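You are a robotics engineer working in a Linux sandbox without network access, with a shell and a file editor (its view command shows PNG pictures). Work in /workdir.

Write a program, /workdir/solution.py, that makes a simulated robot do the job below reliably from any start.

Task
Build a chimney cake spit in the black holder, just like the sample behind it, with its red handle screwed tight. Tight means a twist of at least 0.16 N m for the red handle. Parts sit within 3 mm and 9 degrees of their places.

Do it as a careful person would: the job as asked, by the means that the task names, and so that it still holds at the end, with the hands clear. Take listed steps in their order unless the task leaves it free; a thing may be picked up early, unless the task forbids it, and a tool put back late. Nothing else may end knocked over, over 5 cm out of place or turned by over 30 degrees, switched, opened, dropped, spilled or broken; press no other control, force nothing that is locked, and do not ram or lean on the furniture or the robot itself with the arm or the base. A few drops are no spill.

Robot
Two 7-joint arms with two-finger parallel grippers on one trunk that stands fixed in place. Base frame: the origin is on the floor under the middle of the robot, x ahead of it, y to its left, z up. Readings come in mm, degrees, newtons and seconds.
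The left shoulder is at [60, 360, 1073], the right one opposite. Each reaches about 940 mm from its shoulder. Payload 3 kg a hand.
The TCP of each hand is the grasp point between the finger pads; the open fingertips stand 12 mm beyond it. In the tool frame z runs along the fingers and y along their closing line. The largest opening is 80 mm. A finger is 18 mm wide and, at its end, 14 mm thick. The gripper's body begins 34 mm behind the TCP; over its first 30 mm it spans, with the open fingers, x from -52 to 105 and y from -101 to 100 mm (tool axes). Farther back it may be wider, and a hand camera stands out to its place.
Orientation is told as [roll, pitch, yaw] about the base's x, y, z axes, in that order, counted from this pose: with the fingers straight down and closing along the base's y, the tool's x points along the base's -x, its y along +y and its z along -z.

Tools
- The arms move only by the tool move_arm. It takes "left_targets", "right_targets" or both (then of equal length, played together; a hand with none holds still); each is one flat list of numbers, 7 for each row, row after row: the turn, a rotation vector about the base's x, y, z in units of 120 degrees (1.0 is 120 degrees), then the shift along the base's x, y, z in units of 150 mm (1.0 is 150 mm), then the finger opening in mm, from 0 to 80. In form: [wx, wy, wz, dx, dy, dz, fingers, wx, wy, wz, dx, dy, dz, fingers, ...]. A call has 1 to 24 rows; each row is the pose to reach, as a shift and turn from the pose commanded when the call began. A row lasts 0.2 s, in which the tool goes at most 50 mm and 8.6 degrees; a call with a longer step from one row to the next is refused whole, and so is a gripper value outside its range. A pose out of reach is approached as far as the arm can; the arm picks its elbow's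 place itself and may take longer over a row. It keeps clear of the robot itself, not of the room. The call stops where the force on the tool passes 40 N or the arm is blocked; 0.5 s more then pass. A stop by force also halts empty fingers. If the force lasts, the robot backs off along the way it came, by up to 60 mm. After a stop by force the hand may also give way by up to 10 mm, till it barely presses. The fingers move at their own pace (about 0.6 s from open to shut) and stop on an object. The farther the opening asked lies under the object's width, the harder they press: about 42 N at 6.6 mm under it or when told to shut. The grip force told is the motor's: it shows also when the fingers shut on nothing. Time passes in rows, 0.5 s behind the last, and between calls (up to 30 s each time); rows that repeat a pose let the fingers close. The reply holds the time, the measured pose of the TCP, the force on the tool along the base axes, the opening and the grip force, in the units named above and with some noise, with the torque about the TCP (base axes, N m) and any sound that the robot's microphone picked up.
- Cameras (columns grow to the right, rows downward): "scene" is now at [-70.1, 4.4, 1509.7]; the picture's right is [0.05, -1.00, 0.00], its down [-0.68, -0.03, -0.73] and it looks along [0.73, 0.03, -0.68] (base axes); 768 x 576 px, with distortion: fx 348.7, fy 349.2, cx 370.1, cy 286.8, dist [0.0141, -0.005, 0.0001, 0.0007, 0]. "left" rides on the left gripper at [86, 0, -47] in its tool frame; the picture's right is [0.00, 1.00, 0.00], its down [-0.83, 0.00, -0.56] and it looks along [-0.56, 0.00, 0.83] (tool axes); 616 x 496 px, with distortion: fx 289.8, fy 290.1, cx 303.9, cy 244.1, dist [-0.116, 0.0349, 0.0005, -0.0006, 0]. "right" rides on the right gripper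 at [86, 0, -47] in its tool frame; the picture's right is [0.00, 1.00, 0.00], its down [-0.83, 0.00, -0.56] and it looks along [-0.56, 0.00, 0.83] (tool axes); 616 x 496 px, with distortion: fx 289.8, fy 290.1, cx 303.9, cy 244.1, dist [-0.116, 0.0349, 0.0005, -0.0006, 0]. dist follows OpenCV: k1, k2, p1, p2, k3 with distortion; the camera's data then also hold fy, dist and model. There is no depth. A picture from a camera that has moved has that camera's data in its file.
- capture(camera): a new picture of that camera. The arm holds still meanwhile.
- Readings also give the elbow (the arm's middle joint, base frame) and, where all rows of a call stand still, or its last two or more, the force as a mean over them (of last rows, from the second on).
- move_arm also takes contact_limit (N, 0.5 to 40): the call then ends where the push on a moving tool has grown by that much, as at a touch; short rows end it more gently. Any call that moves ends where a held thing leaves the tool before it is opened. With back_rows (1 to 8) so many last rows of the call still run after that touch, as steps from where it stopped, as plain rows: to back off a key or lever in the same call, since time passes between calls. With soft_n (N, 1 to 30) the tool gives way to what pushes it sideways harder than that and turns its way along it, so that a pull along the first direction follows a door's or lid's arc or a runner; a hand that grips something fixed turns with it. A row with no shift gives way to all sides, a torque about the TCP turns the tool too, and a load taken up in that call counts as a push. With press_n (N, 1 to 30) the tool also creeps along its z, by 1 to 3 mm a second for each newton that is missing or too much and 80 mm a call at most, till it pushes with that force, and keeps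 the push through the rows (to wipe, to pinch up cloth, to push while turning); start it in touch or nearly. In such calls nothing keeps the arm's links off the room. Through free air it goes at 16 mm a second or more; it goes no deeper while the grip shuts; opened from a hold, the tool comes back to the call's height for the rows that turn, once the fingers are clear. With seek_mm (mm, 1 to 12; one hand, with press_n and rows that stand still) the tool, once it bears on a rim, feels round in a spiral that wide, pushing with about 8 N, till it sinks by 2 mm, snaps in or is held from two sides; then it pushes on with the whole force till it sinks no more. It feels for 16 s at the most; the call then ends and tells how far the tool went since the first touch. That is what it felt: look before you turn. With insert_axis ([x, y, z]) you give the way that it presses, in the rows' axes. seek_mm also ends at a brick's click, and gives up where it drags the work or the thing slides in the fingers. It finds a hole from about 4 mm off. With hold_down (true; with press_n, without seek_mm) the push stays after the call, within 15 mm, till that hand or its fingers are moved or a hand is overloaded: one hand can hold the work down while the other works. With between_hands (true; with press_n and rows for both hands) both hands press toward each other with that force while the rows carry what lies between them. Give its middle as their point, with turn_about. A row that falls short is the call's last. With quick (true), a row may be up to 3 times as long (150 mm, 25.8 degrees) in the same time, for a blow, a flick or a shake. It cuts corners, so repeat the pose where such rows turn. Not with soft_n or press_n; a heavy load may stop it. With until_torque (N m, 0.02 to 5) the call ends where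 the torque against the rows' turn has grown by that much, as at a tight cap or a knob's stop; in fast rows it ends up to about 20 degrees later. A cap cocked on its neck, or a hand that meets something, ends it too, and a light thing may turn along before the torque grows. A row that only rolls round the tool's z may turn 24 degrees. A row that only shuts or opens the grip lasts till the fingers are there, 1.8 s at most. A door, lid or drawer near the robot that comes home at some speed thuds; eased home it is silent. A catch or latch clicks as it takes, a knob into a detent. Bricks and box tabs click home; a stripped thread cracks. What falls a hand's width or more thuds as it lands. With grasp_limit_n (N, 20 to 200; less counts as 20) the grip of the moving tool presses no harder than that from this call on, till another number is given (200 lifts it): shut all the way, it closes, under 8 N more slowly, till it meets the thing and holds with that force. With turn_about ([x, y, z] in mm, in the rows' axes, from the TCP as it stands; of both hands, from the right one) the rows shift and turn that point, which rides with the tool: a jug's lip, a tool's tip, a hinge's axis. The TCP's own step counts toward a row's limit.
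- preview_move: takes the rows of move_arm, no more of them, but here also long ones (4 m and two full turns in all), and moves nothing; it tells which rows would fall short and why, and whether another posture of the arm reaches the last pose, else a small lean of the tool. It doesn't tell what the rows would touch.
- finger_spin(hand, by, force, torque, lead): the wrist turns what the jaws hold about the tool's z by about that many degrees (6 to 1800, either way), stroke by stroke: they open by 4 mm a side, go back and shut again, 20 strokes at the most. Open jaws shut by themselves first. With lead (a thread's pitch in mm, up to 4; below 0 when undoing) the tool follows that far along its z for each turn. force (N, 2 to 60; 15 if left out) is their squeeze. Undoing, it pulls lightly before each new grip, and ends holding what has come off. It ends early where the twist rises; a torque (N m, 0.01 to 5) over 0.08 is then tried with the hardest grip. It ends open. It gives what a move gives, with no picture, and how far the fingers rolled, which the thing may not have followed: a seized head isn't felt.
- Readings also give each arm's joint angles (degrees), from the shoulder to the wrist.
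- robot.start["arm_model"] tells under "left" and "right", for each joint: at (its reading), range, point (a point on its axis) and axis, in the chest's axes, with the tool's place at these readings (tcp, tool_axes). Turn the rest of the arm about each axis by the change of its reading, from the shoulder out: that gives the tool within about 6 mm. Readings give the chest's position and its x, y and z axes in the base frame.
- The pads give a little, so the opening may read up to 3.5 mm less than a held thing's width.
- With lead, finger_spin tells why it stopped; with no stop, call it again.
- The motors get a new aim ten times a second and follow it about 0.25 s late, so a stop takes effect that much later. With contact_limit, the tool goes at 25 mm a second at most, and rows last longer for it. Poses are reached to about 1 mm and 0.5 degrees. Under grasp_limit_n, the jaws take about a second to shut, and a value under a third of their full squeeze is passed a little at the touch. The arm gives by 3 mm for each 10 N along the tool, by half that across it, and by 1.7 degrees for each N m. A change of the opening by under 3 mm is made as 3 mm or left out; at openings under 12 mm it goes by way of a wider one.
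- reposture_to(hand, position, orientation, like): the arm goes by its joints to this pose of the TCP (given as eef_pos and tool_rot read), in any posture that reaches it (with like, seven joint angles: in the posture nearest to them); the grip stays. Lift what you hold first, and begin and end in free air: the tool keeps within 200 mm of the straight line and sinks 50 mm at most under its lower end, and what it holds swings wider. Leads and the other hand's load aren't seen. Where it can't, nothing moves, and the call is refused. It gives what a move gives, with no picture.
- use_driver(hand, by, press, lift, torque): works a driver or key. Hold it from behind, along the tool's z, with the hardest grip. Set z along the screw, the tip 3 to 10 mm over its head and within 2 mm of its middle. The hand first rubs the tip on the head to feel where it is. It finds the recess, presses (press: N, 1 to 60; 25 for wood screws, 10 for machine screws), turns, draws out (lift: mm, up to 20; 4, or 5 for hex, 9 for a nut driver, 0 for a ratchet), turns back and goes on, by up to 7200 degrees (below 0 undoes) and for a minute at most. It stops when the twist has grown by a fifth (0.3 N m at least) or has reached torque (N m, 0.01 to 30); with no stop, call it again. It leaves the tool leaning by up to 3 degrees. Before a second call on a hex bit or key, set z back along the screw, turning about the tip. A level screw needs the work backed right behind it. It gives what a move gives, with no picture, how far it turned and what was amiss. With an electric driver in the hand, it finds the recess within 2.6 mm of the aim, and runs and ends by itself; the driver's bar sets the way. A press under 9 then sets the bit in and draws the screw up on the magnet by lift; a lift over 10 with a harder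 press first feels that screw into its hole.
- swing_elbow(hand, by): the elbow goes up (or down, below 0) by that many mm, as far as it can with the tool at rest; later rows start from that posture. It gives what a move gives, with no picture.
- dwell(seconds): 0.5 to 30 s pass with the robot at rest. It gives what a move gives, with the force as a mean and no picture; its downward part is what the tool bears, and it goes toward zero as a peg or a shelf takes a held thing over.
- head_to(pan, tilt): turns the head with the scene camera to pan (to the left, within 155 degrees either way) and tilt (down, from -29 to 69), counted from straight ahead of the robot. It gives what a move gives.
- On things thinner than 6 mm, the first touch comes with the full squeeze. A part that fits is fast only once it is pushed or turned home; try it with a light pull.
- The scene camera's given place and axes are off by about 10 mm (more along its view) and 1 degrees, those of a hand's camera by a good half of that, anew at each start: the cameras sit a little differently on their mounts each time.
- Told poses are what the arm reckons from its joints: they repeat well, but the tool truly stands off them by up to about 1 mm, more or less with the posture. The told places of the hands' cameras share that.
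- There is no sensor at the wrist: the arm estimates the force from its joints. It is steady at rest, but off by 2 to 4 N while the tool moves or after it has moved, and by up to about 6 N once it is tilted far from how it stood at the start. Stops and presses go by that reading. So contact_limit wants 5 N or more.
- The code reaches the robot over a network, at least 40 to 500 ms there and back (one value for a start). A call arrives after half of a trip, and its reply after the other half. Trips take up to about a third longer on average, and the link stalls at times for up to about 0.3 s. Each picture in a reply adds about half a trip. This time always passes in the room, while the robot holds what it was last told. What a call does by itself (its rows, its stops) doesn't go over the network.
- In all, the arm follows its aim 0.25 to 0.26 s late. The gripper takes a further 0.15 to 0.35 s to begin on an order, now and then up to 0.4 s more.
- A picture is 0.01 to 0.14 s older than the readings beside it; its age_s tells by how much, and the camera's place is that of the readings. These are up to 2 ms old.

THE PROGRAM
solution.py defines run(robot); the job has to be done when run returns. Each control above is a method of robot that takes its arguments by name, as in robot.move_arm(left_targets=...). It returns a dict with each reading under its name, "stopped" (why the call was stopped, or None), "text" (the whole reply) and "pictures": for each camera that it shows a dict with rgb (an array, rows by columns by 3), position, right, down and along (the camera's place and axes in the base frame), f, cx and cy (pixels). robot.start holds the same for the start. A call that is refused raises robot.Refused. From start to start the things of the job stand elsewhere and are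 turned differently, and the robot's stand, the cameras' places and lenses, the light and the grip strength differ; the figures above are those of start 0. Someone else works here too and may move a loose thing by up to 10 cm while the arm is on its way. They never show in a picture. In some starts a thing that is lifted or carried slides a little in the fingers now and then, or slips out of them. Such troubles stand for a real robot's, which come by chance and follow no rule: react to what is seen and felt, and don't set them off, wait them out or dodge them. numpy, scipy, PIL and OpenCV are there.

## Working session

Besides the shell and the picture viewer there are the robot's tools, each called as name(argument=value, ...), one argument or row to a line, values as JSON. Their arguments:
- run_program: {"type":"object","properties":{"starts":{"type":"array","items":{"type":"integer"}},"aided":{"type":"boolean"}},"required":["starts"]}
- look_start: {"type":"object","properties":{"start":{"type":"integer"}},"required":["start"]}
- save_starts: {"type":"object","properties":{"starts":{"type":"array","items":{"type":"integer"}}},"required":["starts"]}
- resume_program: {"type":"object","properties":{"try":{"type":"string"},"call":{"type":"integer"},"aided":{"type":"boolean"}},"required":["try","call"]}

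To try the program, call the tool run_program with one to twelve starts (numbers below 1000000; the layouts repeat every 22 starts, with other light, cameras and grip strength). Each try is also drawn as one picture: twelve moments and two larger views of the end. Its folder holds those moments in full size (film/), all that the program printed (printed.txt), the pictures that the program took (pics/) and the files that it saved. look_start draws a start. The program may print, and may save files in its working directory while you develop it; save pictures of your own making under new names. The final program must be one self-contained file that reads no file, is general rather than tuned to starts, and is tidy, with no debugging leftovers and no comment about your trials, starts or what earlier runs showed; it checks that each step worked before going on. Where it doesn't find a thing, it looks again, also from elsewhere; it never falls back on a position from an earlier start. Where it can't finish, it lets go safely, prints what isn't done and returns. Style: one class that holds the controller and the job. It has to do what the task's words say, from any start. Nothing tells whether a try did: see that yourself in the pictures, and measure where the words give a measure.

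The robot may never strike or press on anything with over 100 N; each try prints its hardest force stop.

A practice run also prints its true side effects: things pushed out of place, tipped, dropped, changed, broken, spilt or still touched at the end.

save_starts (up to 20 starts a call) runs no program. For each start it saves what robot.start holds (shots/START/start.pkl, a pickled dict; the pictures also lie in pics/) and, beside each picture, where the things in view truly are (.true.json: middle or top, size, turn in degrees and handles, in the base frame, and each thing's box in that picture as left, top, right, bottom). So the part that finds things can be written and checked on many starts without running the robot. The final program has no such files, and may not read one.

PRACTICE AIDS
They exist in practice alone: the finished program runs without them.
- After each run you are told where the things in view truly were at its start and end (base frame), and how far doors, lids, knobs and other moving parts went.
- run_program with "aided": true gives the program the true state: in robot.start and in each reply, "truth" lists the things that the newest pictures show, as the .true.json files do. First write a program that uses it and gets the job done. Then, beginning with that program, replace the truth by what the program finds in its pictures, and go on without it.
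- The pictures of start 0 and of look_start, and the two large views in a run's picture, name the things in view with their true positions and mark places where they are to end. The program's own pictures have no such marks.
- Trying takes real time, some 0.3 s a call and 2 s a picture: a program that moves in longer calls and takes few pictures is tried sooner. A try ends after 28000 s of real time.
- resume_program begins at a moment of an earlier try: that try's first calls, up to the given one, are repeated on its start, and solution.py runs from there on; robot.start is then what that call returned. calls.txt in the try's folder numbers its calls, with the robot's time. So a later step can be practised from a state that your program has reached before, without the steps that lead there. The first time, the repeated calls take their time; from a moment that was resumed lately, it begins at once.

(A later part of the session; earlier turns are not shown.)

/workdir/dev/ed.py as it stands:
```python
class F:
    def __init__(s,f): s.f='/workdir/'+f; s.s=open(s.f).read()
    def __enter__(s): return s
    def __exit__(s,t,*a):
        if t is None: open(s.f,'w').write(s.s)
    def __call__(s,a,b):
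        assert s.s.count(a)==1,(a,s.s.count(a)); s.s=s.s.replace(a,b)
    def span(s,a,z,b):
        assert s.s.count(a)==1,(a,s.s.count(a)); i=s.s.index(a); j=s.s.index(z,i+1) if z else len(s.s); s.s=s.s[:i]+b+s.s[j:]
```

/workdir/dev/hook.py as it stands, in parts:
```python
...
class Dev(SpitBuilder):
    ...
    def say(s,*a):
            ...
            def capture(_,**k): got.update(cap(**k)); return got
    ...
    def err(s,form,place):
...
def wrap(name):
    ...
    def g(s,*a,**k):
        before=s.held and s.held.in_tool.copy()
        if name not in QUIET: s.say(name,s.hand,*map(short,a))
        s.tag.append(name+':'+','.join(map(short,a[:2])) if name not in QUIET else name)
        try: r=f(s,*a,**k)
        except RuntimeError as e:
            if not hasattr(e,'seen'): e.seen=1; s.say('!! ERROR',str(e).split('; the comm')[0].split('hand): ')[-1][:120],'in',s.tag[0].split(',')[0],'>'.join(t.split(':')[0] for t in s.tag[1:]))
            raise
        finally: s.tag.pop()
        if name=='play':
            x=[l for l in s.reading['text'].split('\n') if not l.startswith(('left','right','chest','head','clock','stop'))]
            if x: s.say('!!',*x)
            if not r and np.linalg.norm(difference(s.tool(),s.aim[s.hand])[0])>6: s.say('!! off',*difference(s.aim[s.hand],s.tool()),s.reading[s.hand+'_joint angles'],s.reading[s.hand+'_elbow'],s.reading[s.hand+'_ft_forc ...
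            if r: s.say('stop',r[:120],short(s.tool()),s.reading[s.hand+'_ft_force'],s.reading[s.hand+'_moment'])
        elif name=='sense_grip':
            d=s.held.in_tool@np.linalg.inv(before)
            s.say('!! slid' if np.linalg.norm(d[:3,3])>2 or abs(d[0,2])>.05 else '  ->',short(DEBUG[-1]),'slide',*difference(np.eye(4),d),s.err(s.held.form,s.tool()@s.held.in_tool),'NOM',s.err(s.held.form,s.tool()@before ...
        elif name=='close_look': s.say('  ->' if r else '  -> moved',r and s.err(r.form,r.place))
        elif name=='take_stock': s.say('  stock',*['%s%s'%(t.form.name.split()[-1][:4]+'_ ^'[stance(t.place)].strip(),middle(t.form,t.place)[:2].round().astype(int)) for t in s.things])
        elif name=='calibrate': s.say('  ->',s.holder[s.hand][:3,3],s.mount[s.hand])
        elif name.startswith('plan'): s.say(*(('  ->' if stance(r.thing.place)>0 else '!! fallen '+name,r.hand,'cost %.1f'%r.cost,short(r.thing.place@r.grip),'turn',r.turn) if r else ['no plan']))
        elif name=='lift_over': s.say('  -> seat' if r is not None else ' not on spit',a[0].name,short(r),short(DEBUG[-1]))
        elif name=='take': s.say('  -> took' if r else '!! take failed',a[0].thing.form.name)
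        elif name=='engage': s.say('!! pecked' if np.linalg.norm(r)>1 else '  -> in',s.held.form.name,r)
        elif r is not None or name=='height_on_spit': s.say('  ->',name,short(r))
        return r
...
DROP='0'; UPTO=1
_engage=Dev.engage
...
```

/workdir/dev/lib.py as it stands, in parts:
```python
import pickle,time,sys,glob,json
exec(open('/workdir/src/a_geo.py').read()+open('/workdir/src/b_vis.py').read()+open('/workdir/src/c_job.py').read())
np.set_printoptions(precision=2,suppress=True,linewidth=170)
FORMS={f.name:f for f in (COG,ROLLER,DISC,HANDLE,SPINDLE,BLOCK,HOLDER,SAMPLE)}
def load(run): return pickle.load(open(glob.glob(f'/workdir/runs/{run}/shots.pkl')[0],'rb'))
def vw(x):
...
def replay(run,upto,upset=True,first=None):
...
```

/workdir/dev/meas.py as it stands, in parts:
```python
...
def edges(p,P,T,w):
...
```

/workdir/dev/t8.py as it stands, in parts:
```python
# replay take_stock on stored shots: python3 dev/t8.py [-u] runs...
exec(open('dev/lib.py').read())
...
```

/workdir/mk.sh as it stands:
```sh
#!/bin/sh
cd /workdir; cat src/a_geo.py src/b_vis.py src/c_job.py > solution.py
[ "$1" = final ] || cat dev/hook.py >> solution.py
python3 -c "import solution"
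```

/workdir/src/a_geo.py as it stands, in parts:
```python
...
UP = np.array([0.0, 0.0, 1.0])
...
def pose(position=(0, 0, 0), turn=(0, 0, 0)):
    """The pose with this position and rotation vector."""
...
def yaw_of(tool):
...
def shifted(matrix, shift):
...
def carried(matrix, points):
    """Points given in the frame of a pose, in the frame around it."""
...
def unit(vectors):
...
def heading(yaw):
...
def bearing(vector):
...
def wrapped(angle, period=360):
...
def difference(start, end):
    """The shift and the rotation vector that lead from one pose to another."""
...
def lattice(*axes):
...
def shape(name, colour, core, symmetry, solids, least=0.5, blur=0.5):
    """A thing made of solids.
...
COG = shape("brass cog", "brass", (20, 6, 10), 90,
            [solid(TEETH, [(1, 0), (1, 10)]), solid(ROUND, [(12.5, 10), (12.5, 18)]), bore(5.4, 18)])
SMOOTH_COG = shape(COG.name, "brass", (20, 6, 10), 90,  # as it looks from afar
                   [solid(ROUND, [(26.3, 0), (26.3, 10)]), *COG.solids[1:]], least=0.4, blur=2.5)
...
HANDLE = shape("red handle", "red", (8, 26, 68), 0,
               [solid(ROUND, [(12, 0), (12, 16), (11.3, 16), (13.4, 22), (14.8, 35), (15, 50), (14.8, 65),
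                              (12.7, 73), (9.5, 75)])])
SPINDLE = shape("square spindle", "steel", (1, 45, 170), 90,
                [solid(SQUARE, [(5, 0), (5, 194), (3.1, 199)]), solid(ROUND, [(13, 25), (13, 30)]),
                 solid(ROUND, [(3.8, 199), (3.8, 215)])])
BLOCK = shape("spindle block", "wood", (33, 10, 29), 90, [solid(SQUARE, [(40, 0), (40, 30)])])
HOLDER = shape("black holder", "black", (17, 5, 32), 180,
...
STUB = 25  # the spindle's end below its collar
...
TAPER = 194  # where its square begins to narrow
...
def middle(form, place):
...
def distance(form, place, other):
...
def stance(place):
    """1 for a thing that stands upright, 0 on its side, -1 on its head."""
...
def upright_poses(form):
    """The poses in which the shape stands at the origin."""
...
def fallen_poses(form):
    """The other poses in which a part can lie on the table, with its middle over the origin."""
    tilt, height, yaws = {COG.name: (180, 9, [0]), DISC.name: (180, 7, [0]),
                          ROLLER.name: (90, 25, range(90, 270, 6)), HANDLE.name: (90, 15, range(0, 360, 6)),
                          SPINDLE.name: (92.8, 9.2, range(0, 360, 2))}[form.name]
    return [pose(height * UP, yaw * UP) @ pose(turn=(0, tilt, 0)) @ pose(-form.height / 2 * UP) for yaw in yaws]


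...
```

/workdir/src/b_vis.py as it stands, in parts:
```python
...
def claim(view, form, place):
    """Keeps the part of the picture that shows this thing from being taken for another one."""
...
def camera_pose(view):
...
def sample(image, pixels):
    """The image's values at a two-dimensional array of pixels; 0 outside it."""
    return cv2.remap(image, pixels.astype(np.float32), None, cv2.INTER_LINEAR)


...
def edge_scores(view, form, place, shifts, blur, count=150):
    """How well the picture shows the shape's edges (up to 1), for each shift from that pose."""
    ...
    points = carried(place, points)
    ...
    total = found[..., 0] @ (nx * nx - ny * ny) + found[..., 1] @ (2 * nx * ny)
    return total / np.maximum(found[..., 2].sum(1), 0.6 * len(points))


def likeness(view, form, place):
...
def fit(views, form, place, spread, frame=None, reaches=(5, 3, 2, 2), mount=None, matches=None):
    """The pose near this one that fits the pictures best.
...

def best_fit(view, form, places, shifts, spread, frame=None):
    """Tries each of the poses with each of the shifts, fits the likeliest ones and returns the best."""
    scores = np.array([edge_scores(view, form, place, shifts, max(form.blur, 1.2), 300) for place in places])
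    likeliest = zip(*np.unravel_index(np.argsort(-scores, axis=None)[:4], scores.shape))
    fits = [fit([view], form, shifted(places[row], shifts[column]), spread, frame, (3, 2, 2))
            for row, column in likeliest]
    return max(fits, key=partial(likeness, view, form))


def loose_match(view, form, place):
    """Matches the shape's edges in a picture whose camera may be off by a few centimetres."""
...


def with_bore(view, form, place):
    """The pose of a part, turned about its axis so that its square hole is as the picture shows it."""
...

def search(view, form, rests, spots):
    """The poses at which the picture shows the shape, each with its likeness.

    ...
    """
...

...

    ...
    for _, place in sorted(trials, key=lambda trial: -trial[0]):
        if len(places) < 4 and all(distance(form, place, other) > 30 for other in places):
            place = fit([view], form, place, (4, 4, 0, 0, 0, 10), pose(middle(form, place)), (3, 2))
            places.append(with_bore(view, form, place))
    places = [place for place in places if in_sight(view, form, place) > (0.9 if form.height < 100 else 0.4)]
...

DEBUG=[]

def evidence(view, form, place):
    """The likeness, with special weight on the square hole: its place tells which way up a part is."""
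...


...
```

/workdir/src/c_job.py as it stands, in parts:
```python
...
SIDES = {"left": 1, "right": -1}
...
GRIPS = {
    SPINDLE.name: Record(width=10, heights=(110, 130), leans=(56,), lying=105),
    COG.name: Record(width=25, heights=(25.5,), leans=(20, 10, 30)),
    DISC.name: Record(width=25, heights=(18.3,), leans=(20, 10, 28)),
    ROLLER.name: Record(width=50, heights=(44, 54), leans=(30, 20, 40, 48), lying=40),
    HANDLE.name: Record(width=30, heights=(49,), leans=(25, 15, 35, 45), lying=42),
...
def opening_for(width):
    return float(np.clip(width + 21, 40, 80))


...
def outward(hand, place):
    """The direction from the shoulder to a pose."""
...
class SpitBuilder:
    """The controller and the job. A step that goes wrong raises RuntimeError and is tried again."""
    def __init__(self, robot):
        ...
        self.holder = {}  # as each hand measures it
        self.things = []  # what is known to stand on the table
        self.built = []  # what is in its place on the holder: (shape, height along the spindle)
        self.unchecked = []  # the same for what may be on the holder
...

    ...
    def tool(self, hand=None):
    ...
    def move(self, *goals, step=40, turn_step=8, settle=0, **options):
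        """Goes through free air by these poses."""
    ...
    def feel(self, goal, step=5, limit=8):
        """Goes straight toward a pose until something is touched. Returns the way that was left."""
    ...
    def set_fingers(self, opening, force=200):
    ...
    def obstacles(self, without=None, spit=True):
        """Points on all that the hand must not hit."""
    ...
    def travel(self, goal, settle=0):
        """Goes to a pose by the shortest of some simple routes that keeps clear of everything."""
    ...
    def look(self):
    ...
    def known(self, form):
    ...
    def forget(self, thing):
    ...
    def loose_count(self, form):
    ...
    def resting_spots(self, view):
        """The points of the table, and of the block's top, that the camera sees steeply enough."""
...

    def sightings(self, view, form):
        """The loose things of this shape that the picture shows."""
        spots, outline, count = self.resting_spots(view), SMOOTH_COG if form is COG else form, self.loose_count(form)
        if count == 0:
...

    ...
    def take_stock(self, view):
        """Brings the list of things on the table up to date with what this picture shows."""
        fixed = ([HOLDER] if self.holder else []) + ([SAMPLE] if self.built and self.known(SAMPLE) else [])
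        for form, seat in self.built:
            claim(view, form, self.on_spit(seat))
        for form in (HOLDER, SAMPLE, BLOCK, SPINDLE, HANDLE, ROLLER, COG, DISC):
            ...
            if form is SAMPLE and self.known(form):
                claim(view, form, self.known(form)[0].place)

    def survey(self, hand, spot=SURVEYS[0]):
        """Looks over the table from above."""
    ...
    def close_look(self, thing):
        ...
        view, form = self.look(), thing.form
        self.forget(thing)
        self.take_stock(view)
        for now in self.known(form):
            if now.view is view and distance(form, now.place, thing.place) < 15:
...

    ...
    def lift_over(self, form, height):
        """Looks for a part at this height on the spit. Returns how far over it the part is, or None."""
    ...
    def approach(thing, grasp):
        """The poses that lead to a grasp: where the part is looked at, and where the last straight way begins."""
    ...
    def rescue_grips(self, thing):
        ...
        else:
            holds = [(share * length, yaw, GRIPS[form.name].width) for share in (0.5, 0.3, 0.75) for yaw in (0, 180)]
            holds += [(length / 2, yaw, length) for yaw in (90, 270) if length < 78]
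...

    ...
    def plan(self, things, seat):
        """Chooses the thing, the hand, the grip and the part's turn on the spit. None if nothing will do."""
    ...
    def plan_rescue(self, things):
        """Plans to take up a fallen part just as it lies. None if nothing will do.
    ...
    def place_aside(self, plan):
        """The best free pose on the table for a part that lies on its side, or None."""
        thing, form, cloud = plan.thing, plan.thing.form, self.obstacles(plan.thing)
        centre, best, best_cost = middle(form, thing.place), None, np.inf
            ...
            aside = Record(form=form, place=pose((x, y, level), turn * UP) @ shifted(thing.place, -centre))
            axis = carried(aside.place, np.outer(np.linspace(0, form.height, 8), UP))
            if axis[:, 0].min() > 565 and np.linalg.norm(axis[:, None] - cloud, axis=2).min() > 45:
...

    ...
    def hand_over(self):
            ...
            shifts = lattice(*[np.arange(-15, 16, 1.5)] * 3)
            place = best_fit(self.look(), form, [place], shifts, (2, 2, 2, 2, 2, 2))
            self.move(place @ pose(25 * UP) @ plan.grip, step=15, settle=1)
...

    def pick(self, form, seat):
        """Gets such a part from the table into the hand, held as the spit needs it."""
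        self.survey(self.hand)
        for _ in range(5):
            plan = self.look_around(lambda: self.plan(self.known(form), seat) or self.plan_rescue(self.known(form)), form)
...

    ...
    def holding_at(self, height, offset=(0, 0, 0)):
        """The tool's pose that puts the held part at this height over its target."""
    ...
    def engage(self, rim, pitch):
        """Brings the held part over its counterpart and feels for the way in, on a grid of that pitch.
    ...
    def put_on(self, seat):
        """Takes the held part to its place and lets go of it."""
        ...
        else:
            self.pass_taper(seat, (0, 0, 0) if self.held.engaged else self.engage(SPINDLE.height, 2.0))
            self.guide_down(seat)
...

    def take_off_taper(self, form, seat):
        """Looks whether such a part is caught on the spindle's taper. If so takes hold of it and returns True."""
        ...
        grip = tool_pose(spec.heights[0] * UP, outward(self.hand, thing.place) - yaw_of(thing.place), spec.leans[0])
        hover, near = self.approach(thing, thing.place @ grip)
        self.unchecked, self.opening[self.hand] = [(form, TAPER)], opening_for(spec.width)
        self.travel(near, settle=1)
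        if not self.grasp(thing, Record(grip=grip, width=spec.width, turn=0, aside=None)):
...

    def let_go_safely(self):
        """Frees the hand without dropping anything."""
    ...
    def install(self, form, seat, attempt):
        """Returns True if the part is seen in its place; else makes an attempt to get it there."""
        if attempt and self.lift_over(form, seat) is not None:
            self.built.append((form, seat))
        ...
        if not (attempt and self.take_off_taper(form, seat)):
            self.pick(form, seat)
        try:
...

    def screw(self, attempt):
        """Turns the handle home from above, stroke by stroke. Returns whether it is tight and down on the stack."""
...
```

View /workdir/dev/a.png

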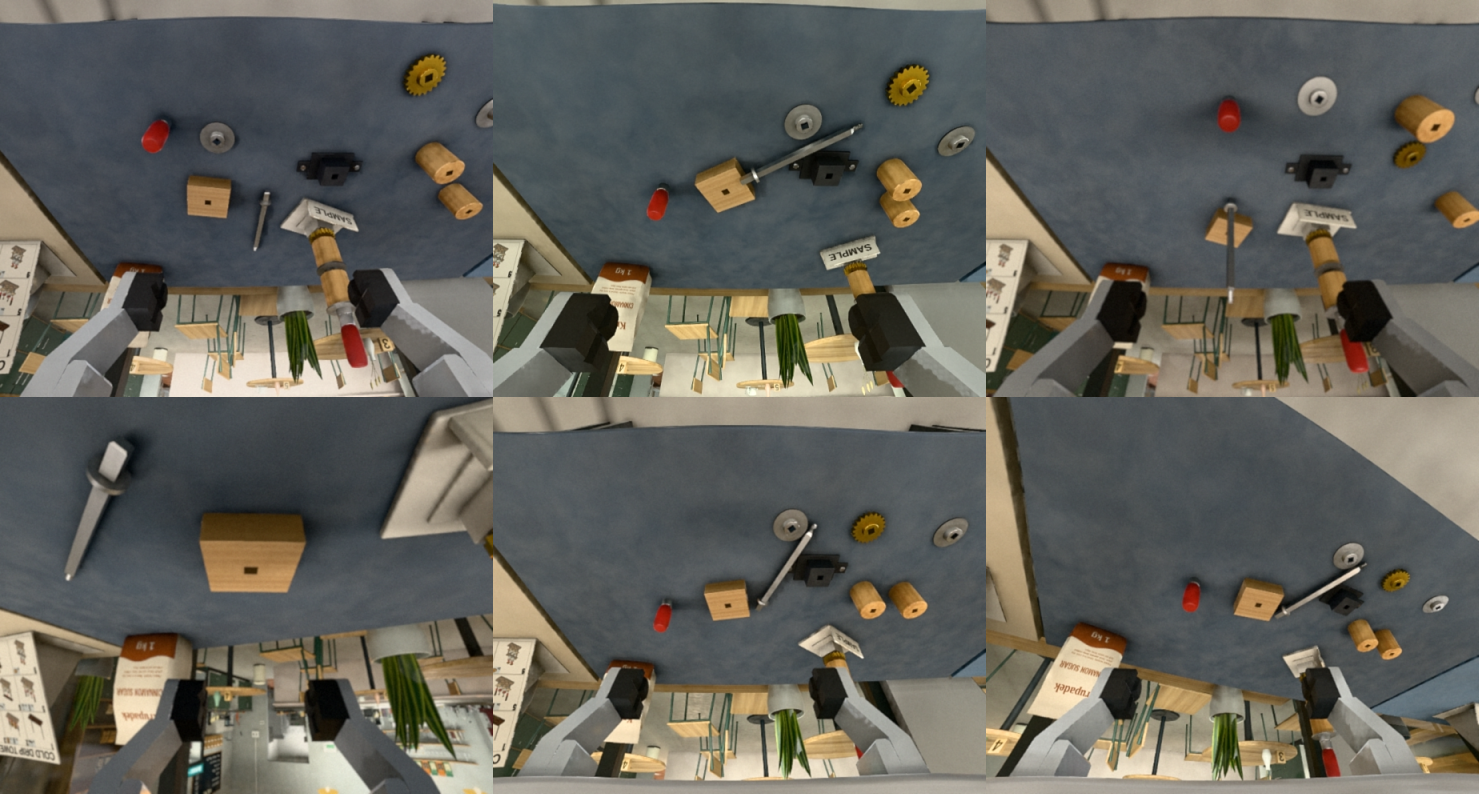

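```bash
cd /workdir && python3 - <<'E'
exec(open('dev/ed.py').read())
with F('src/a_geo.py') as f:
    f('''BLOCK = shape(''','''STRAY_SPINDLE = shape(SPINDLE.name, "steel", (1, 45, 170), 90,  # collar and thread count more: they tell it from a line
                      SPINDLE.solids + 2 * SPINDLE.solids[1:], least=0.42, blur=1.0)
BLOCK = shape(''')
    f("range(0, 360, 2))}","range(0, 180, 2))}")
with F('src/b_vis.py') as f:
    f('''    return cv2.remap(image, pixels.astype(np.float32), None, cv2.INTER_LINEAR)''','''    if pixels.size == 0:
        return np.zeros(pixels.shape[:2] + image.shape[2:])
    return cv2.remap(image, pixels.astype(np.float32), None, cv2.INTER_LINEAR)''')
    f("0.6 * len(points))","0.6 * len(points) + 1)")
    f('''def search(''','''def along_line(view, form, place):
    """The pose of a lying rod that the picture shows on the same line as this one; one end may be propped up."""
    centre, floor = middle(form, place), carried(place, form.edges[:, 0])[:, 2].min()
    sight, places = unit(camera_pose(view)[:3, 3] - centre), []
    for way, rise in itertools.product((1, -1), np.arange(-0.45, 0.55, 0.035)):
        axis = way * unit(place[:3, 2] + rise * sight)
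        trial = pose(centre, bearing(axis) * UP) @ pose(turn=(0, np.degrees(np.arccos(axis[2])), 0))
        trial = trial @ pose(-form.height / 2 * UP)
        places.append(shifted(trial, sight * (floor - carried(trial, form.edges[:, 0])[:, 2].min()) / sight[2]))
    shifts = np.outer(np.arange(-90, 90, 1.5), unit(np.cross(np.cross(sight, place[:3, 2]), UP)))
    return best_fit(view, form, places, shifts, (3, 3, 0, 0, 0, 2), pose(centre))


def search(''')
    f('''            places.append(with_bore(view, form, place))''','''            is_rod = form is STRAY_SPINDLE and stance(place) == 0
            places.append(along_line(view, form, place) if is_rod else with_bore(view, form, place))''')
with F('src/c_job.py') as f:
    f.span('''        spots, outline, count = self.resting_spots''','''        things = []
''','''        spots, count = self.resting_spots(view), self.loose_count(form)
        outline = {COG.name: SMOOTH_COG, SPINDLE.name: STRAY_SPINDLE}.get(form.name, form)
        places = []
        if count and form is SPINDLE:
            for block in (block for block in self.known(BLOCK) if block.view is view):
                place = fit([view], form, block.place @ pose((BLOCK.height - STUB) * UP), (1, 1, 0, 0, 0, 0))
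                places += [place] * bool(likeness(view, form, place) > 0.25)
        if count and (form is not SPINDLE or self.upset):
            places += search(view, outline, upright_poses(form), spots)
        if count and form.name in GRIPS and self.upset:
            places += search(view, outline, fallen_poses(form), spots[::3] if form is SPINDLE else spots)
''')
    f.span('''        thing, form, cloud = plan.thing, plan.thing.form''','''            axis = carried(aside''','''        form, cloud, best, best_cost = plan.thing.form, self.obstacles(plan.thing), None, np.inf
        lying = fallen_poses(form)[0]
        for x, y, turn in lattice((620, 670, 720), np.arange(120, 400, 65) * SIDES[plan.hand], range(0, 360, 30)):
            aside = Record(form=form, place=pose((x, y, self.table), turn * UP) @ lying)
''')
    f('''        self.survey(self.hand)
        for _ in range(5):''','''        for _ in range(5):''')
    f.span('''        if attempt and self.lift_over(form, seat)''','''            self.pick(form, seat)''','''        if attempt:
            self.survey(self.hand)
        if self.unchecked and self.lift_over(form, seat) is not None:
            self.built.append((form, seat))
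            self.unchecked = []
            self.things = [thing for thing in self.things if self.loose_count(thing.form)]
            return True
        if not (self.unchecked and self.take_off_taper(form, seat)):
''')
    f('''        for form, seat in self.built:
            claim(''','''        for form, seat in self.built + self.unchecked:
            claim(''')
    f('''        hover, near = self.approach(thing, thing.place @ grip)
        self.unchecked, self.opening[self.hand] = [(form, TAPER)], opening_for(spec.width)
        self.travel(near, settle=1)''','''        self.unchecked, self.opening[self.hand] = [(form, TAPER)], opening_for(spec.width)
        self.travel(self.approach(thing, thing.place @ grip)[1], settle=1)''')
E
cat > dev/t10.py <<'E'
exec(open('dev/lib.py').read())
for run in sys.argv[1:]:
    b=SpitBuilder.__new__(SpitBuilder); b.things=[]; b.unchecked=[]; n=0
    for i,x in enumerate(load(run)):
        tag=x['tag'][-1].split(':')
        if tag[0] not in('survey','close_look') or i<13 or n>8: continue
        n+=1; b.upset=i>13
        v=vw(x); b.hand=x['hand']; b.holder=x['holder']; b.table=x['table']; b.built=[(FORMS[n],z) for n,z in x['built']]
        DEBUG.clear(); t0=time.time(); b.take_stock(v)
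        t=[t for t in x['truth'] if t['name']==SPINDLE.name]; k=[q for q in b.known(SPINDLE) if q.view is v]
        if b.upset: print(run[-2:],i,tag[0][:2],'%.0fs'%(time.time()-t0),(middle(SPINDLE,k[0].place)-t[0]['centre']).round() if k and t else (bool(k),bool(t)),k and round(np.degrees(np.arccos(k[0].place[2,2]))),t and t[0]['tilt'],[[int(100*a) for a,_ in d[1]] for d in DEBUG if d[0]==SPINDLE.name])
E
python3 dev/t10.py 024_start14 024_start16 024_start20 > /tmp/a & python3 dev/t10.py 024_start17 024_start19 > /tmp/b; wait; cat /tmp/a /tmp/b
```

```text
14 14 su 18s [ 5. -7. -5.] 0 0 [[49, 44, 32, 31], [34, 37, 34, 31]]
14 15 cl 10s [ 0.  0. -0.] 0 0 [[52, 37, 20, 28], [31, 36, 37, 37]]
14 19 su 19s [-26.  -0.  19.] 79 93 [[21, 25, 23, 25], [59, 59, 53, 59]]
14 20 su 20s [-2.  2.  2.] 94 93 [[22, 24, 23, 25], [59, 59, 34, 57]]
14 21 su 18s [-26. 203.   7.] 87 93 [[31, 25, 20, 18], [61, 51, 46, 52]]
14 22 su 17s [-1.  1. -0.] 93 93 [[28, 24, 21, 25], [54, 55, 53, 31]]
14 23 su 18s [-31.  31.  21.] 77 93 [[18, 20, 15, 16], [62, 62, 39, 51]]
14 24 su 19s [0. 2. 2.] 94 93 [[28, 23, 26, 18], [57, 57, 57, 42]]
16 14 su 20s [-1.  1.  1.] 0 0 [[50, 49, 34, 31], [40, 33, 37, 34]]
16 15 cl 10s [-2. -2.  1.] 0 0 [[56, 36, 28, 15], [23, 26, 23, 23]]
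16 19 su 18s [ 0. -1. -2.] 97 99 [[26, 31, 27, 28], [68, 68, 33, 34]]
16 20 cl 8s [-1.  0. -2.] 98 99 [[16, 20, 16, 10], [55, 81, 82, 56]]
20 14 su 27s [ 207. -185.  -90.] 83 0 [[54, 55, 31, 34], [52, 68, 67, 28]]
20 15 cl 10s [-2.  1. -0.] 0 0 [[52, 41, 28, 16], [35, 30, 45, 38]]
20 19 su 20s [ 3. -4. 20.] 78 93 [[24, 20, 25, 21], [69, 67, 69, 69]]
20 20 cl 8s [-1.  1.  5.] 96 93 [[42, 43, 0, 23], [65, 77, 35, 79]]
17 14 su 18s [-35.  29.  26.] 0 0 [[48, 47, 41, 40], [40, 44, 33, 28]]
17 15 cl 10s [-1.  0.  1.] 0 0 [[62, 38, 31, 27], [35, 30, 26, 32]]
17 19 su 18s [0. 1. 1.] 0 0 [[59, 33, 28, 28], [51, 38, 50, 43]]
17 20 cl 10s [ 0.  1. -0.] 93 92 [[16, 8, 6, 13], [57, 63, 36, 63]]
17 21 cl 5s [-13.  26.  11.] 86 93 [[-2, 26], [74, 71, 80, 80]]
17 22 cl 6s [-1.  0.  1.] 93 93 [[27, 33, 6, 2], [71, 72, 72, 38]]
17 23 cl 4s [-1.  1.  1.] 93 93 [[26, 9, 4, 3], [83, 84, 47, 84]]
17 27 su 19s [-19.  14.  17.] 102 93 [[27, 25, 26, 23], [56, 56, 38, 56]]
19 14 su 20s [ 3. -3. -5.] 0 0 [[43, 36, 35, 31], [37, 41, 36, 41]]
19 15 cl 10s [-1.  0.  0.] 0 0 [[59, 37, 34, 21], [33, 28, 27, 23]]
19 19 su 18s [ -4. -11.  18.] 79 92 [[28, 17, 18, 14], [62, 60, 43, 62]]
19 20 su 20s [ -3. -10.  17.] 79 92 [[28, 11, 19, 18], [62, 45, 54, 62]]
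19 21 su 19s [-238. -195.   31.] 111 92 [[23, 18, 15, 15], [50, 49, 51, 40]]
19 22 cl 5s (False, True) [] 92 [[7, 12, 18, 10], [36, 27, 23, 35]]
19 23 su 19s [ -2. -10.  16.] 80 92 [[31, 27, 22, 18], [57, 47, 59, 59]]
19 24 su 18s [-238. -194.   29.] 110 92 [[21, 16, 18, 7], [50, 49, 50, 50]]
```

```bash
cd /workdir && python3 - <<'E'
exec(open('dev/ed.py').read())
import re
with F('src/a_geo.py') as f:
    f("least=0.42, blur=1.0","least=0.2, blur=1.0")
with F('src/b_vis.py') as f:
    f.span('def along_line(','def search(','')
    f('''            is_rod = form is STRAY_SPINDLE and stance(place) == 0
            places.append(along_line(view, form, place) if is_rod else with_bore(view, form, place))''','''            places.append(with_bore(view, form, place))''')
    f("if len(places) < 4 and all(distance(form, place, other) > 30 for","if len(places) < 5 and all(distance(form, place, other) > 25 + form.height / 5 for")
    f.span('def best_fit(','def loose_match(','''def best_fit(views, form, places, shifts, spread, frame=None):
    """Tries each of the poses with each of the shifts, fits the likeliest ones and returns the best."""
    scores = np.array([sum(edge_scores(view, form, place, shifts, max(form.blur, 1.2), 300) for view in views)
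                       for place in places])
    likeliest = zip(*np.unravel_index(np.argsort(-scores, axis=None)[:4], scores.shape))
    fits = [fit(views, form, shifted(places[row], shifts[column]), spread, frame, (3, 2, 2))
            for row, column in likeliest]
    return max(fits, key=lambda place: sum(likeness(view, form, place) for view in views))


''')
    f.s=f.s.replace('best_fit(view,','best_fit([view],')
    f('''def evidence(''','''def along_line(views, form, place):
    """The pose of a lying rod that the first picture shows on the same line as this one. One end may be propped up."""
    centre, floor = middle(form, place), carried(place, form.edges[:, 0])[:, 2].min()
    sight, places = unit(camera_pose(views[0])[:3, 3] - centre), []
    for way, rise in itertools.product((1, -1), np.arange(-0.55, 0.56, 0.025)):
        axis = way * unit(place[:3, 2] + rise * sight)
        trial = pose(centre, bearing(axis) * UP) @ pose(turn=(0, np.degrees(np.arccos(axis[2])), 0))
        trial = trial @ pose(-form.height / 2 * UP)
        places.append(shifted(trial, sight * (floor - carried(trial, form.edges[:, 0])[:, 2].min()) / sight[2]))
    ahead = unit(np.cross(np.cross(sight, place[:3, 2]), UP))
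    shifts = lattice(np.arange(-90, 90, 1.5), (0, 2, 4)) @ [ahead, sight / sight[2]]
    return best_fit(views, form, places, shifts, (3, 3, 1, 0, 0, 2), pose(centre))


def stray_spindle(views, spots):
    """The pose of a spindle that stands or lies anywhere, from two pictures taken from different places; or None."""
    form, view = STRAY_SPINDLE, views[0]
    places = [along_line(views, form, place) for place in search(view, form, fallen_poses(form), spots[::3])]
    for place in search(view, form, upright_poses(form)[::4], spots):
        shifts = np.outer(np.arange(-90, 90, 1.5), heading(bearing(place[:3, 3] - camera_pose(view)[:3, 3])))
        places.append(best_fit(views, form, [place @ rest for rest in upright_poses(form)], shifts, (2, 2, 0, 0, 0, 9)))
    trials = [(min(likeness(each, form, place) for each in views), place) for place in places]
    DEBUG.append(('stray',trials))
    score, place = max(trials, key=lambda trial: trial[0], default=(0, None))
    return place if score > 0.38 else None


def evidence(''')
with F('src/c_job.py') as f:
    f.s=f.s.replace('best_fit(view,','best_fit([view],').replace('best_fit(self.look(),','best_fit([self.look()],')
    f.span('''    def sightings(''','''        things = []
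''','''    def spindle_sightings(self, view):
        """The spindle, if the picture shows it in its block or, together with an earlier one, anywhere else."""
        views = [view] + [other for other in self.views if np.linalg.norm(difference(view.told, other.told)[0]) > 80][-1:]
        if self.upset and len(views) < 2:
            return []
        for block in self.known(BLOCK):
            place = fit([view], SPINDLE, block.place @ pose((BLOCK.height - STUB) * UP), (1, 1, 0, 0, 0, 0))
            if all(likeness(each, SPINDLE, place) > 0.22 for each in views[:1 + self.upset]):
                return [Record(form=SPINDLE, view=view, place=place)]
        place = stray_spindle(views, self.resting_spots(view)) if self.upset else None
        return [] if place is None else [Record(form=SPINDLE, view=view, place=place)]

    def sightings(self, view, form):
        """The loose things of this shape that the picture shows."""
        spots, outline, count = self.resting_spots(view), SMOOTH_COG if form is COG else form, self.loose_count(form)
        if count == 0:
            return []
        if form is SPINDLE:
            return self.spindle_sightings(view)
        places = search(view, outline, upright_poses(form), spots)
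        if form.name in GRIPS and self.upset:
            places += search(view, outline, fallen_poses(form), spots)
''')
    f('''                claim(view, form, self.known(form)[0].place)
''','''                claim(view, form, self.known(form)[0].place)
        self.views.append(view)
''')
    f('''        self.forget(thing)
        self.move(shifted(''','''        self.forget(thing)
        self.views = []
        self.move(shifted(''')
    f('''        self.built = []  #''','''        self.views = []  # the pictures of it since the last part was taken up
        self.built = []  #''')
with F('dev/t10.py') as f:
    f("b.unchecked=[];","b.unchecked=[]; b.views=[];")
    f("        n+=1;","        if i==19: b.views=[]\n        n+=1;")
    f("d[0]==SPINDLE.name","d[0]=='stray'")
with F('dev/t8.py') as f: f("b.things=[];","b.things=[]; b.views=[]; b.unchecked=[];")
with F('dev/lib.py') as f: f("b.unchecked=[];","b.unchecked=[]; b.views=[];")
E
python3 dev/t10.py 024_start14 024_start16 024_start20 > /tmp/a & python3 dev/t10.py 024_start17 024_start19 > /tmp/b; wait; cat /tmp/a /tmp/b
```

```text
14 14 su 8s (False, True) [] 0 []
14 15 cl 5s [ 0.  0. -0.] 0 0 []
14 19 su 9s (False, True) [] 93 []
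14 20 su 9s (False, True) [] 93 []
14 21 su 32s [-7.  3.  5.] 95 93 [[20, 11, 49, 8, 21, 4, 7]]
14 22 su 31s [-11.   5.   4.] 96 93 [[40, 28, 22, 23, 0, 0, 0, 8]]
14 23 su 28s [-25.  32.  23.] 75 93 [[47, 30, 48, 22, 11]]
14 24 su 34s [-0.  2.  2.] 93 93 [[49, 16, 0, 28, 17, 0, -2, 0, 0]]
16 14 su 8s (False, True) [] 0 []
16 15 cl 5s [-2. -2.  1.] 0 0 []
16 19 su 9s (False, True) [] 99 []
16 20 cl 13s [-1. -0. -1.] 98 99 [[17, 68]]
20 14 su 9s (False, True) [] 0 []
20 15 cl 5s [-2.  1. -0.] 0 0 []
20 19 su 7s (False, True) [] 93 []
20 20 cl 24s [-0.  1. -0.] 94 93 [[58, 28, 59, 24, 59, 17]]
17 14 su 8s (False, True) [] 0 []
17 15 cl 5s [-1.  0.  1.] 0 0 []
17 19 su 8s (False, True) [] 0 []
17 20 cl 21s (False, True) [] 92 [[0, 30, 0, 11]]
17 21 cl 14s [-14.  26.  18.] 99 93 [[50, 49, 17, 9]]
17 22 cl 20s (False, True) [] 93 [[25, 14, 17, 22, 16, 10]]
17 23 cl 8s [-13.  25.  16.] 99 93 [[47, 24, 16]]
17 27 su 32s (False, True) [] 93 [[1, 0, 0, 0, 0, 0, 0, 0]]
19 14 su 9s (False, True) [] 0 []
19 15 cl 5s [-1.  0.  0.] 0 0 []
19 19 su 8s (False, True) [] 92 []
19 20 su 8s (False, True) [] 92 []
19 21 su 33s [ -3. -13.  10.] 82 92 [[43, 17, 35, 19, 23, -3]]
19 22 cl 9s (False, True) [] 92 [[26, 0]]
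19 23 su 30s (False, True) [] 92 [[0, 0, 0, 0, 0, 0, -6]]
19 24 su 20s [-2. -0. -1.] 93 92 [[48, 14, 20, 25, 16, -4]]
```

```bash
cd /workdir && python3 - <<'E'
exec(open('dev/ed.py').read())
with F('src/a_geo.py') as f:
    f("least=0.2, blur=1.0","least=0.25, blur=1.0")
with F('src/b_vis.py') as f:
    f.span('def best_fit(','def loose_match(','''def best_fit(view, form, places, shifts, spread, frame=None):
    """Tries each of the poses with each of the shifts, fits the likeliest ones and returns the best."""
    scores = np.array([edge_scores(view, form, place, shifts, max(form.blur, 1.2), 300) for place in places])
    likeliest = zip(*np.unravel_index(np.argsort(-scores, axis=None)[:4], scores.shape))
    fits = [fit([view], form, shifted(places[row], shifts[column]), spread, frame, (3, 2, 2))
            for row, column in likeliest]
    return max(fits, key=partial(likeness, view, form))


''')
    f.s=f.s.replace('best_fit([view],','best_fit(view,')
    f.span('def along_line(','def evidence(','''def stray_spindle(view, spots, stands):
    """The pose of a spindle that may be in one of the stands, or stand or lie anywhere else; or None."""
    form, trials = STRAY_SPINDLE, [(0.2, place) for place in stands]
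    trials += [(0.12, place) for place in search(view, form, upright_poses(form)[::2], spots)]
    for line in search(view, form, fallen_poses(form), spots[::3]):
        centre = pose(middle(form, line))
        ways = [centre @ pose(turn=turn * UP) @ np.linalg.inv(centre) @ line for turn in (-1, 0, 1, 179, 180, 181)]
        shifts = lattice(np.arange(-90, 90, 1.5), (-2, 0, 2)) @ [heading(yaw_of(line)), line[:3, 1]]
        trials.append((0, best_fit(view, form, ways, shifts, (3, 3, 0, 0, 0, 2), centre)))
    DEBUG.append(('stray',[(likeness(view, form, p)+(b>0)+(b>.15),p) for b,p in trials]))
    trials = [(likeness(view, form, place) + credit, place) for credit, place in trials]
    score, place = max(trials, key=lambda trial: trial[0], default=(0, None))
    return place if score > 0.48 else None


''')
with F('src/c_job.py') as f:
    f.s=f.s.replace('best_fit([view],','best_fit(view,').replace('best_fit([self.look()],','best_fit(self.look(),')
    f.span('''    def spindle_sightings(''','''        things = []
''','''    def spindle_poses(self, view):
        stands = [fit([view], SPINDLE, block.place @ pose((BLOCK.height - STUB) * UP), (1, 1, 0, 0, 0, 0), reaches=(3, 2))
                  for block in self.known(BLOCK) if block.view is view]
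        stands = [place for place in stands if likeness(view, SPINDLE, place) > 0.25]
        if not self.upset:
            return stands
        place = stray_spindle(view, self.resting_spots(view), stands)
        return stands if place is None else [place]

    def sightings(self, view, form):
        """The loose things of this shape that the picture shows."""
        spots, outline, count = self.resting_spots(view), SMOOTH_COG if form is COG else form, self.loose_count(form)
        if count == 0:
            return []
        if form is SPINDLE:
            places = self.spindle_poses(view)
        else:
            places = search(view, outline, upright_poses(form), spots)
            if form.name in GRIPS and self.upset:
                places += search(view, outline, fallen_poses(form), spots)
''')
    f('''        self.views.append(view)
''','')
    f('''        self.views = []
        self.move(shifted(''','''        self.move(shifted(''')
    f('''        self.views = []  # the pictures of it since the last part was taken up
''','')
    f("float(np.clip(width + 21, 40, 80))","min(width + 19.0, 80.0)")
    f("for share in (0.5, 0.3, 0.75) for yaw in (0, 180)]","for share, yaw in lattice(np.linspace(0.22, 0.78, 7), (0, 180))]")
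with F('dev/t10.py') as f:
    f("[[int(100*a) for a,_ in d[1]] for d in DEBUG if d[0]=='stray']","[int(100*a) for d in DEBUG if d[0]=='stray' for a,_ in d[1] if a%1>.33]")
E
python3 dev/t10.py 024_start14 024_start16 024_start20 > /tmp/a & python3 dev/t10.py 024_start17 024_start19 > /tmp/b; wait; cat /tmp/a /tmp/b
cat > dev/t9.py <<'E'
exec(open('dev/lib.py').read())
for s,i in ((14,20),(19,20),(16,19)):
    b,v=replay('024_start%d'%s,i,first=i)
    t0=time.time(); p=b.plan(b.known(SPINDLE),0) or b.plan_rescue(b.known(SPINDLE))
    print(s,p and (p.cost,p.hand,(p.thing.place@p.grip)[:3,3],p.aside is not None),time.time()-t0)
E
python3 dev/t9.py
```

```text
14 14 su 10s [ 0. -1. -0.] 0 0 [248, 149, 33, 37]
14 15 cl 6s [ 0.  0. -0.] 0 0 [259, 152]
14 19 su 14s [-0.  2. -1.] 93 93 [53, 36, 36]
14 20 su 16s [ 2.  2. -1.] 93 93 [57, 37]
14 21 su 11s [-25. 199.  -1.] 93 93 [55, 48, 47, 54]
14 22 su 11s (False, True) [] 93 [47, 41]
14 23 su 9s (False, True) [] 93 [44, 37, 40, 36]
14 24 su 9s [ 4.  1. -1.] 93 93 [53, 38, 37, 35]
16 14 su 10s [-1.  1.  1.] 0 0 [252, 149, 134, 35, 38]
16 15 cl 5s [-2. -2.  1.] 0 0 [259, 156]
16 19 su 13s [  7.   0. -11.] 93 99 [58, 34, 33]
16 20 cl 6s [ -4.   5. -11.] 93 99 [57, 65]
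20 14 su 23s [-1. -1. -0.] 0 0 [254, 154, 47, 40, 42]
20 15 cl 7s [-2.  1. -0.] 0 0 [259, 152]
20 19 su 20s [ 4.  0. -1.] 93 93 [63, 63, 39, 34]
20 20 cl 10s [-0.  1. -1.] 93 93 [141, 77, 40, 77, 77]
17 14 su 16s [-5.  4.  1.] 0 0 [247, 147, 140, 135, 138, 35, 33]
17 15 cl 8s [-1.  0.  1.] 0 0 [265, 161]
17 19 su 16s [-0.  0.  1.] 0 0 [160, 49, 48, 37, 33]
17 20 cl 5s [ 0.  1. -0.] 93 92 [63, 62]
17 21 cl 2s [-12.  25.   1.] 93 93 [78, 73]
17 22 cl 3s [-1.  1.  1.] 93 93 [72, 72, 72]
17 23 cl 1s [-1.  1.  1.] 93 93 [83, 83]
17 27 su 10s [-2.  1.  1.] 93 93 [55, 36, 33]
19 14 su 9s [-2.  2.  0.] 0 0 [242, 142, 134, 36, 38]
19 15 cl 5s [-1.  0.  0.] 0 0 [263, 155]
19 19 su 10s [ 5. -2. -2.] 93 92 [59, 36, 37, 38]
19 20 su 11s [ 4. -2. -2.] 93 92 [58, 41, 35, 36]
19 21 su 16s [-240. -178.   -2.] 93 92 [45, 48, 46, 40]
19 22 cl 3s (False, True) [] 92 []
19 23 su 16s [ 5. -2. -2.] 93 92 [57, 40, 34, 33]
19 24 su 19s [-1.  0. -2.] 93 92 [48, 47, 45, 44]
14 None 0.02604985237121582
19 (np.float64(18.015768113852985), 'right', array([797.45, -74.78, 757.73]), True) 0.3603544235229492
16 (np.float64(13.982301986386187), 'right', array([ 772.63, -105.86,  758.19]), True) 0.4383842945098877
```

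```bash
cd /workdir && grep -h -- '-> seat' runs/02[234]_*/log.txt | awk '{k=$5; l[k]=l[k]" "$6; if(!(k in m)||$7<m[k])m[k]=$7} END{for(k in l)print k,"minlike",m[k],l[k]}'; grep -h 'not on spit' runs/02[234]_*/log.txt | awk '{print $(NF-3),$(NF-1)}' | sort -k2 -r | head -4
python3 - <<'E'
exec(open('dev/ed.py').read())
with F('src/c_job.py') as f:
    f('''        if self.unchecked and self.lift_over(form, seat) is not None:
''','''        lift = self.lift_over(form, seat) if self.unchecked else None
        if lift is not None and (lift < 5 or form is HANDLE):
''')
with F('dev/hook.py') as f:
    f("DROP='0'; UPTO=1","DROP=''; UPTO=9; CATCH='1245'")
    f("    return _engage(s,rim,pitch)","""    r=_engage(s,rim,pitch)
    if str(k) in CATCH:
        s.held.target=s.held.target@pose(turn=(30 if wrapped(yaw_of(s.tool())-outward(s.hand,s.tool()))<0 else -30)*UP)
        s.move(s.holding_at(rim-6,r)); s.feel(s.holding_at(rim-12,r)); s.set_fingers(opening_for(s.held.width)); s.robot.dwell(seconds=2)
        s.say('!! CAUGHT',[t['centre'][2] for t in s.robot.capture(camera='scene').get('truth',[]) if t['name']==s.held.form.name])
        e=RuntimeError('forced'); e.seen=1; raise e
    return r""")
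E
./mk.sh
```

```text
spindle minlike 0.47  -0.50 0.03 -0.21 -0.27 -0.41 -0.72 0.04 -0.87 -0.15 -0.71 0.05
roller minlike 0.63  0.29 0.23 0.71 0.38 -0.09 -0.11 0.29 0.39 0.58 0.05 0.86 0.46 0.35 0.65 0.45
cog minlike 0.48  1.66 1.08 0.18 0.97 1.23 1.18 0.03 -0.25
disc minlike 0.43  0.52 0.37 0.51 -0.01 0.02 0.61 0.39 0.43 0.40 1.30 0.26 0.56 0.93 -0.23
handle minlike 0.63  5.19 0.37 5.58 0.32 5.23 0.02 5.42 -0.02 5.21 -0.20 4.98 -0.52
roller 0.13
disc 0.13
disc 0.13
roller 0.12
```

run_program(
  starts=[21],
  aided=true,
)

```text
start 21: the program ran to its end; ended at 566 s after 277 calls; force stops 0; side effects: spit roller was dropped, not set down; spit cog was dropped, not set down; picture: runs/025_start21/film.png
truly, at the start (base frame, mm): square spindle middle [913.0, -141.0, 852.0], turned -88.0 degrees; brass cog middle [831.0, 78.0, 749.0], turned -45.0 degrees; wooden roller middle [713.0, 114.0, 771.0], turned -92.0 degrees; guard disc middle [638.0, -48.0, 747.0], turned -63.0 degrees; wooden roller middle [817.0, 212.0, 771.0], turned -112.0 degrees; guard disc middle [728.0, 270.0, 747.0], turned -90.0 degrees; red handle middle [736.0, -159.0, 777.0], turned -129.0 degrees
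truly, at the end (base frame, mm): square spindle middle [770.0, 0.0, 856.0], turned -91.0 degrees; brass cog middle [770.0, 0.0, 788.0], turned -6.0 degrees; wooden roller middle [770.0, 0.0, 828.0], turned -92.0 degrees; guard disc middle [770.0, 0.0, 866.0], turned -91.0 degrees; wooden roller middle [770.0, 0.0, 904.0], turned 179.0 degrees; guard disc middle [770.0, 0.0, 942.0], turned -89.0 degrees; red handle middle [770.0, 0.0, 987.0], turned -133.0 degrees
160.3 heard: thud
160.3 CAUGHT [788.0]
207.7 CAUGHT [828.0, 771.0]
240.6 take failed guard disc
323.7 CAUGHT [828.0, 904.0]
368.4 CAUGHT [866.0, 942.0]
clock 566.1 feels 30
```

```bash
cd /workdir && grep -h -B7 'take failed' runs/025_start21/log.txt | tr -s ' ' | cut -c1-150; python3 - <<'E'
exec(open('dev/ed.py').read())
with F('src/c_job.py') as f:
    f.span('    def take_off_taper(','    def let_go_safely','')
    f.span('''        lift = self.lift_over(form, seat) if self.unchecked''','''    def screw(''','''        if self.unchecked:
            seated = self.lift_over(form, seat) is not None
            self.unchecked = []
            if seated:
                self.built.append((form, seat))
                self.things = [thing for thing in self.things if self.loose_count(thing.form)]
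                return True
            self.upset = True
        self.pick(form, seat)
        try:
            self.put_on(seat)
        finally:
            self.unchecked = [(form, seat)]
        return False

''')
    f("(0, 0, 0) if self.held.engaged else self.engage(SPINDLE.height, 2.0))","self.engage(SPINDLE.height, 2.0))")
with F('dev/hook.py') as f:
    f("CATCH='1245'","CATCH=''")
    f("s.say('  -> took' if r else '!! take failed',a[0].thing.form.name)","s.say('  -> took' if r else '!! take failed',a[0].thing.form.name,'' if r else s.err(a[0].thing.form,a[0].thing.place).split('err')[-1])")
E
./mk.sh
```

```text
 232.2 feel left [728.7 270.5 758. ] y-20 l20
 234.8 -> feel 0.00
 239.0 -> grasp False
 240.6 close_look left guard disc
 240.6 pic 27 [ 0 28 8 119 5 14 -18]
 240.6 stock hold[770 0] spit[987 164] bloc[ 912 -142] hand[ 735 -159] roll[818 211] disc[638 -49]
 240.6 -> moved None
 240.6 !! take failed guard disc
```

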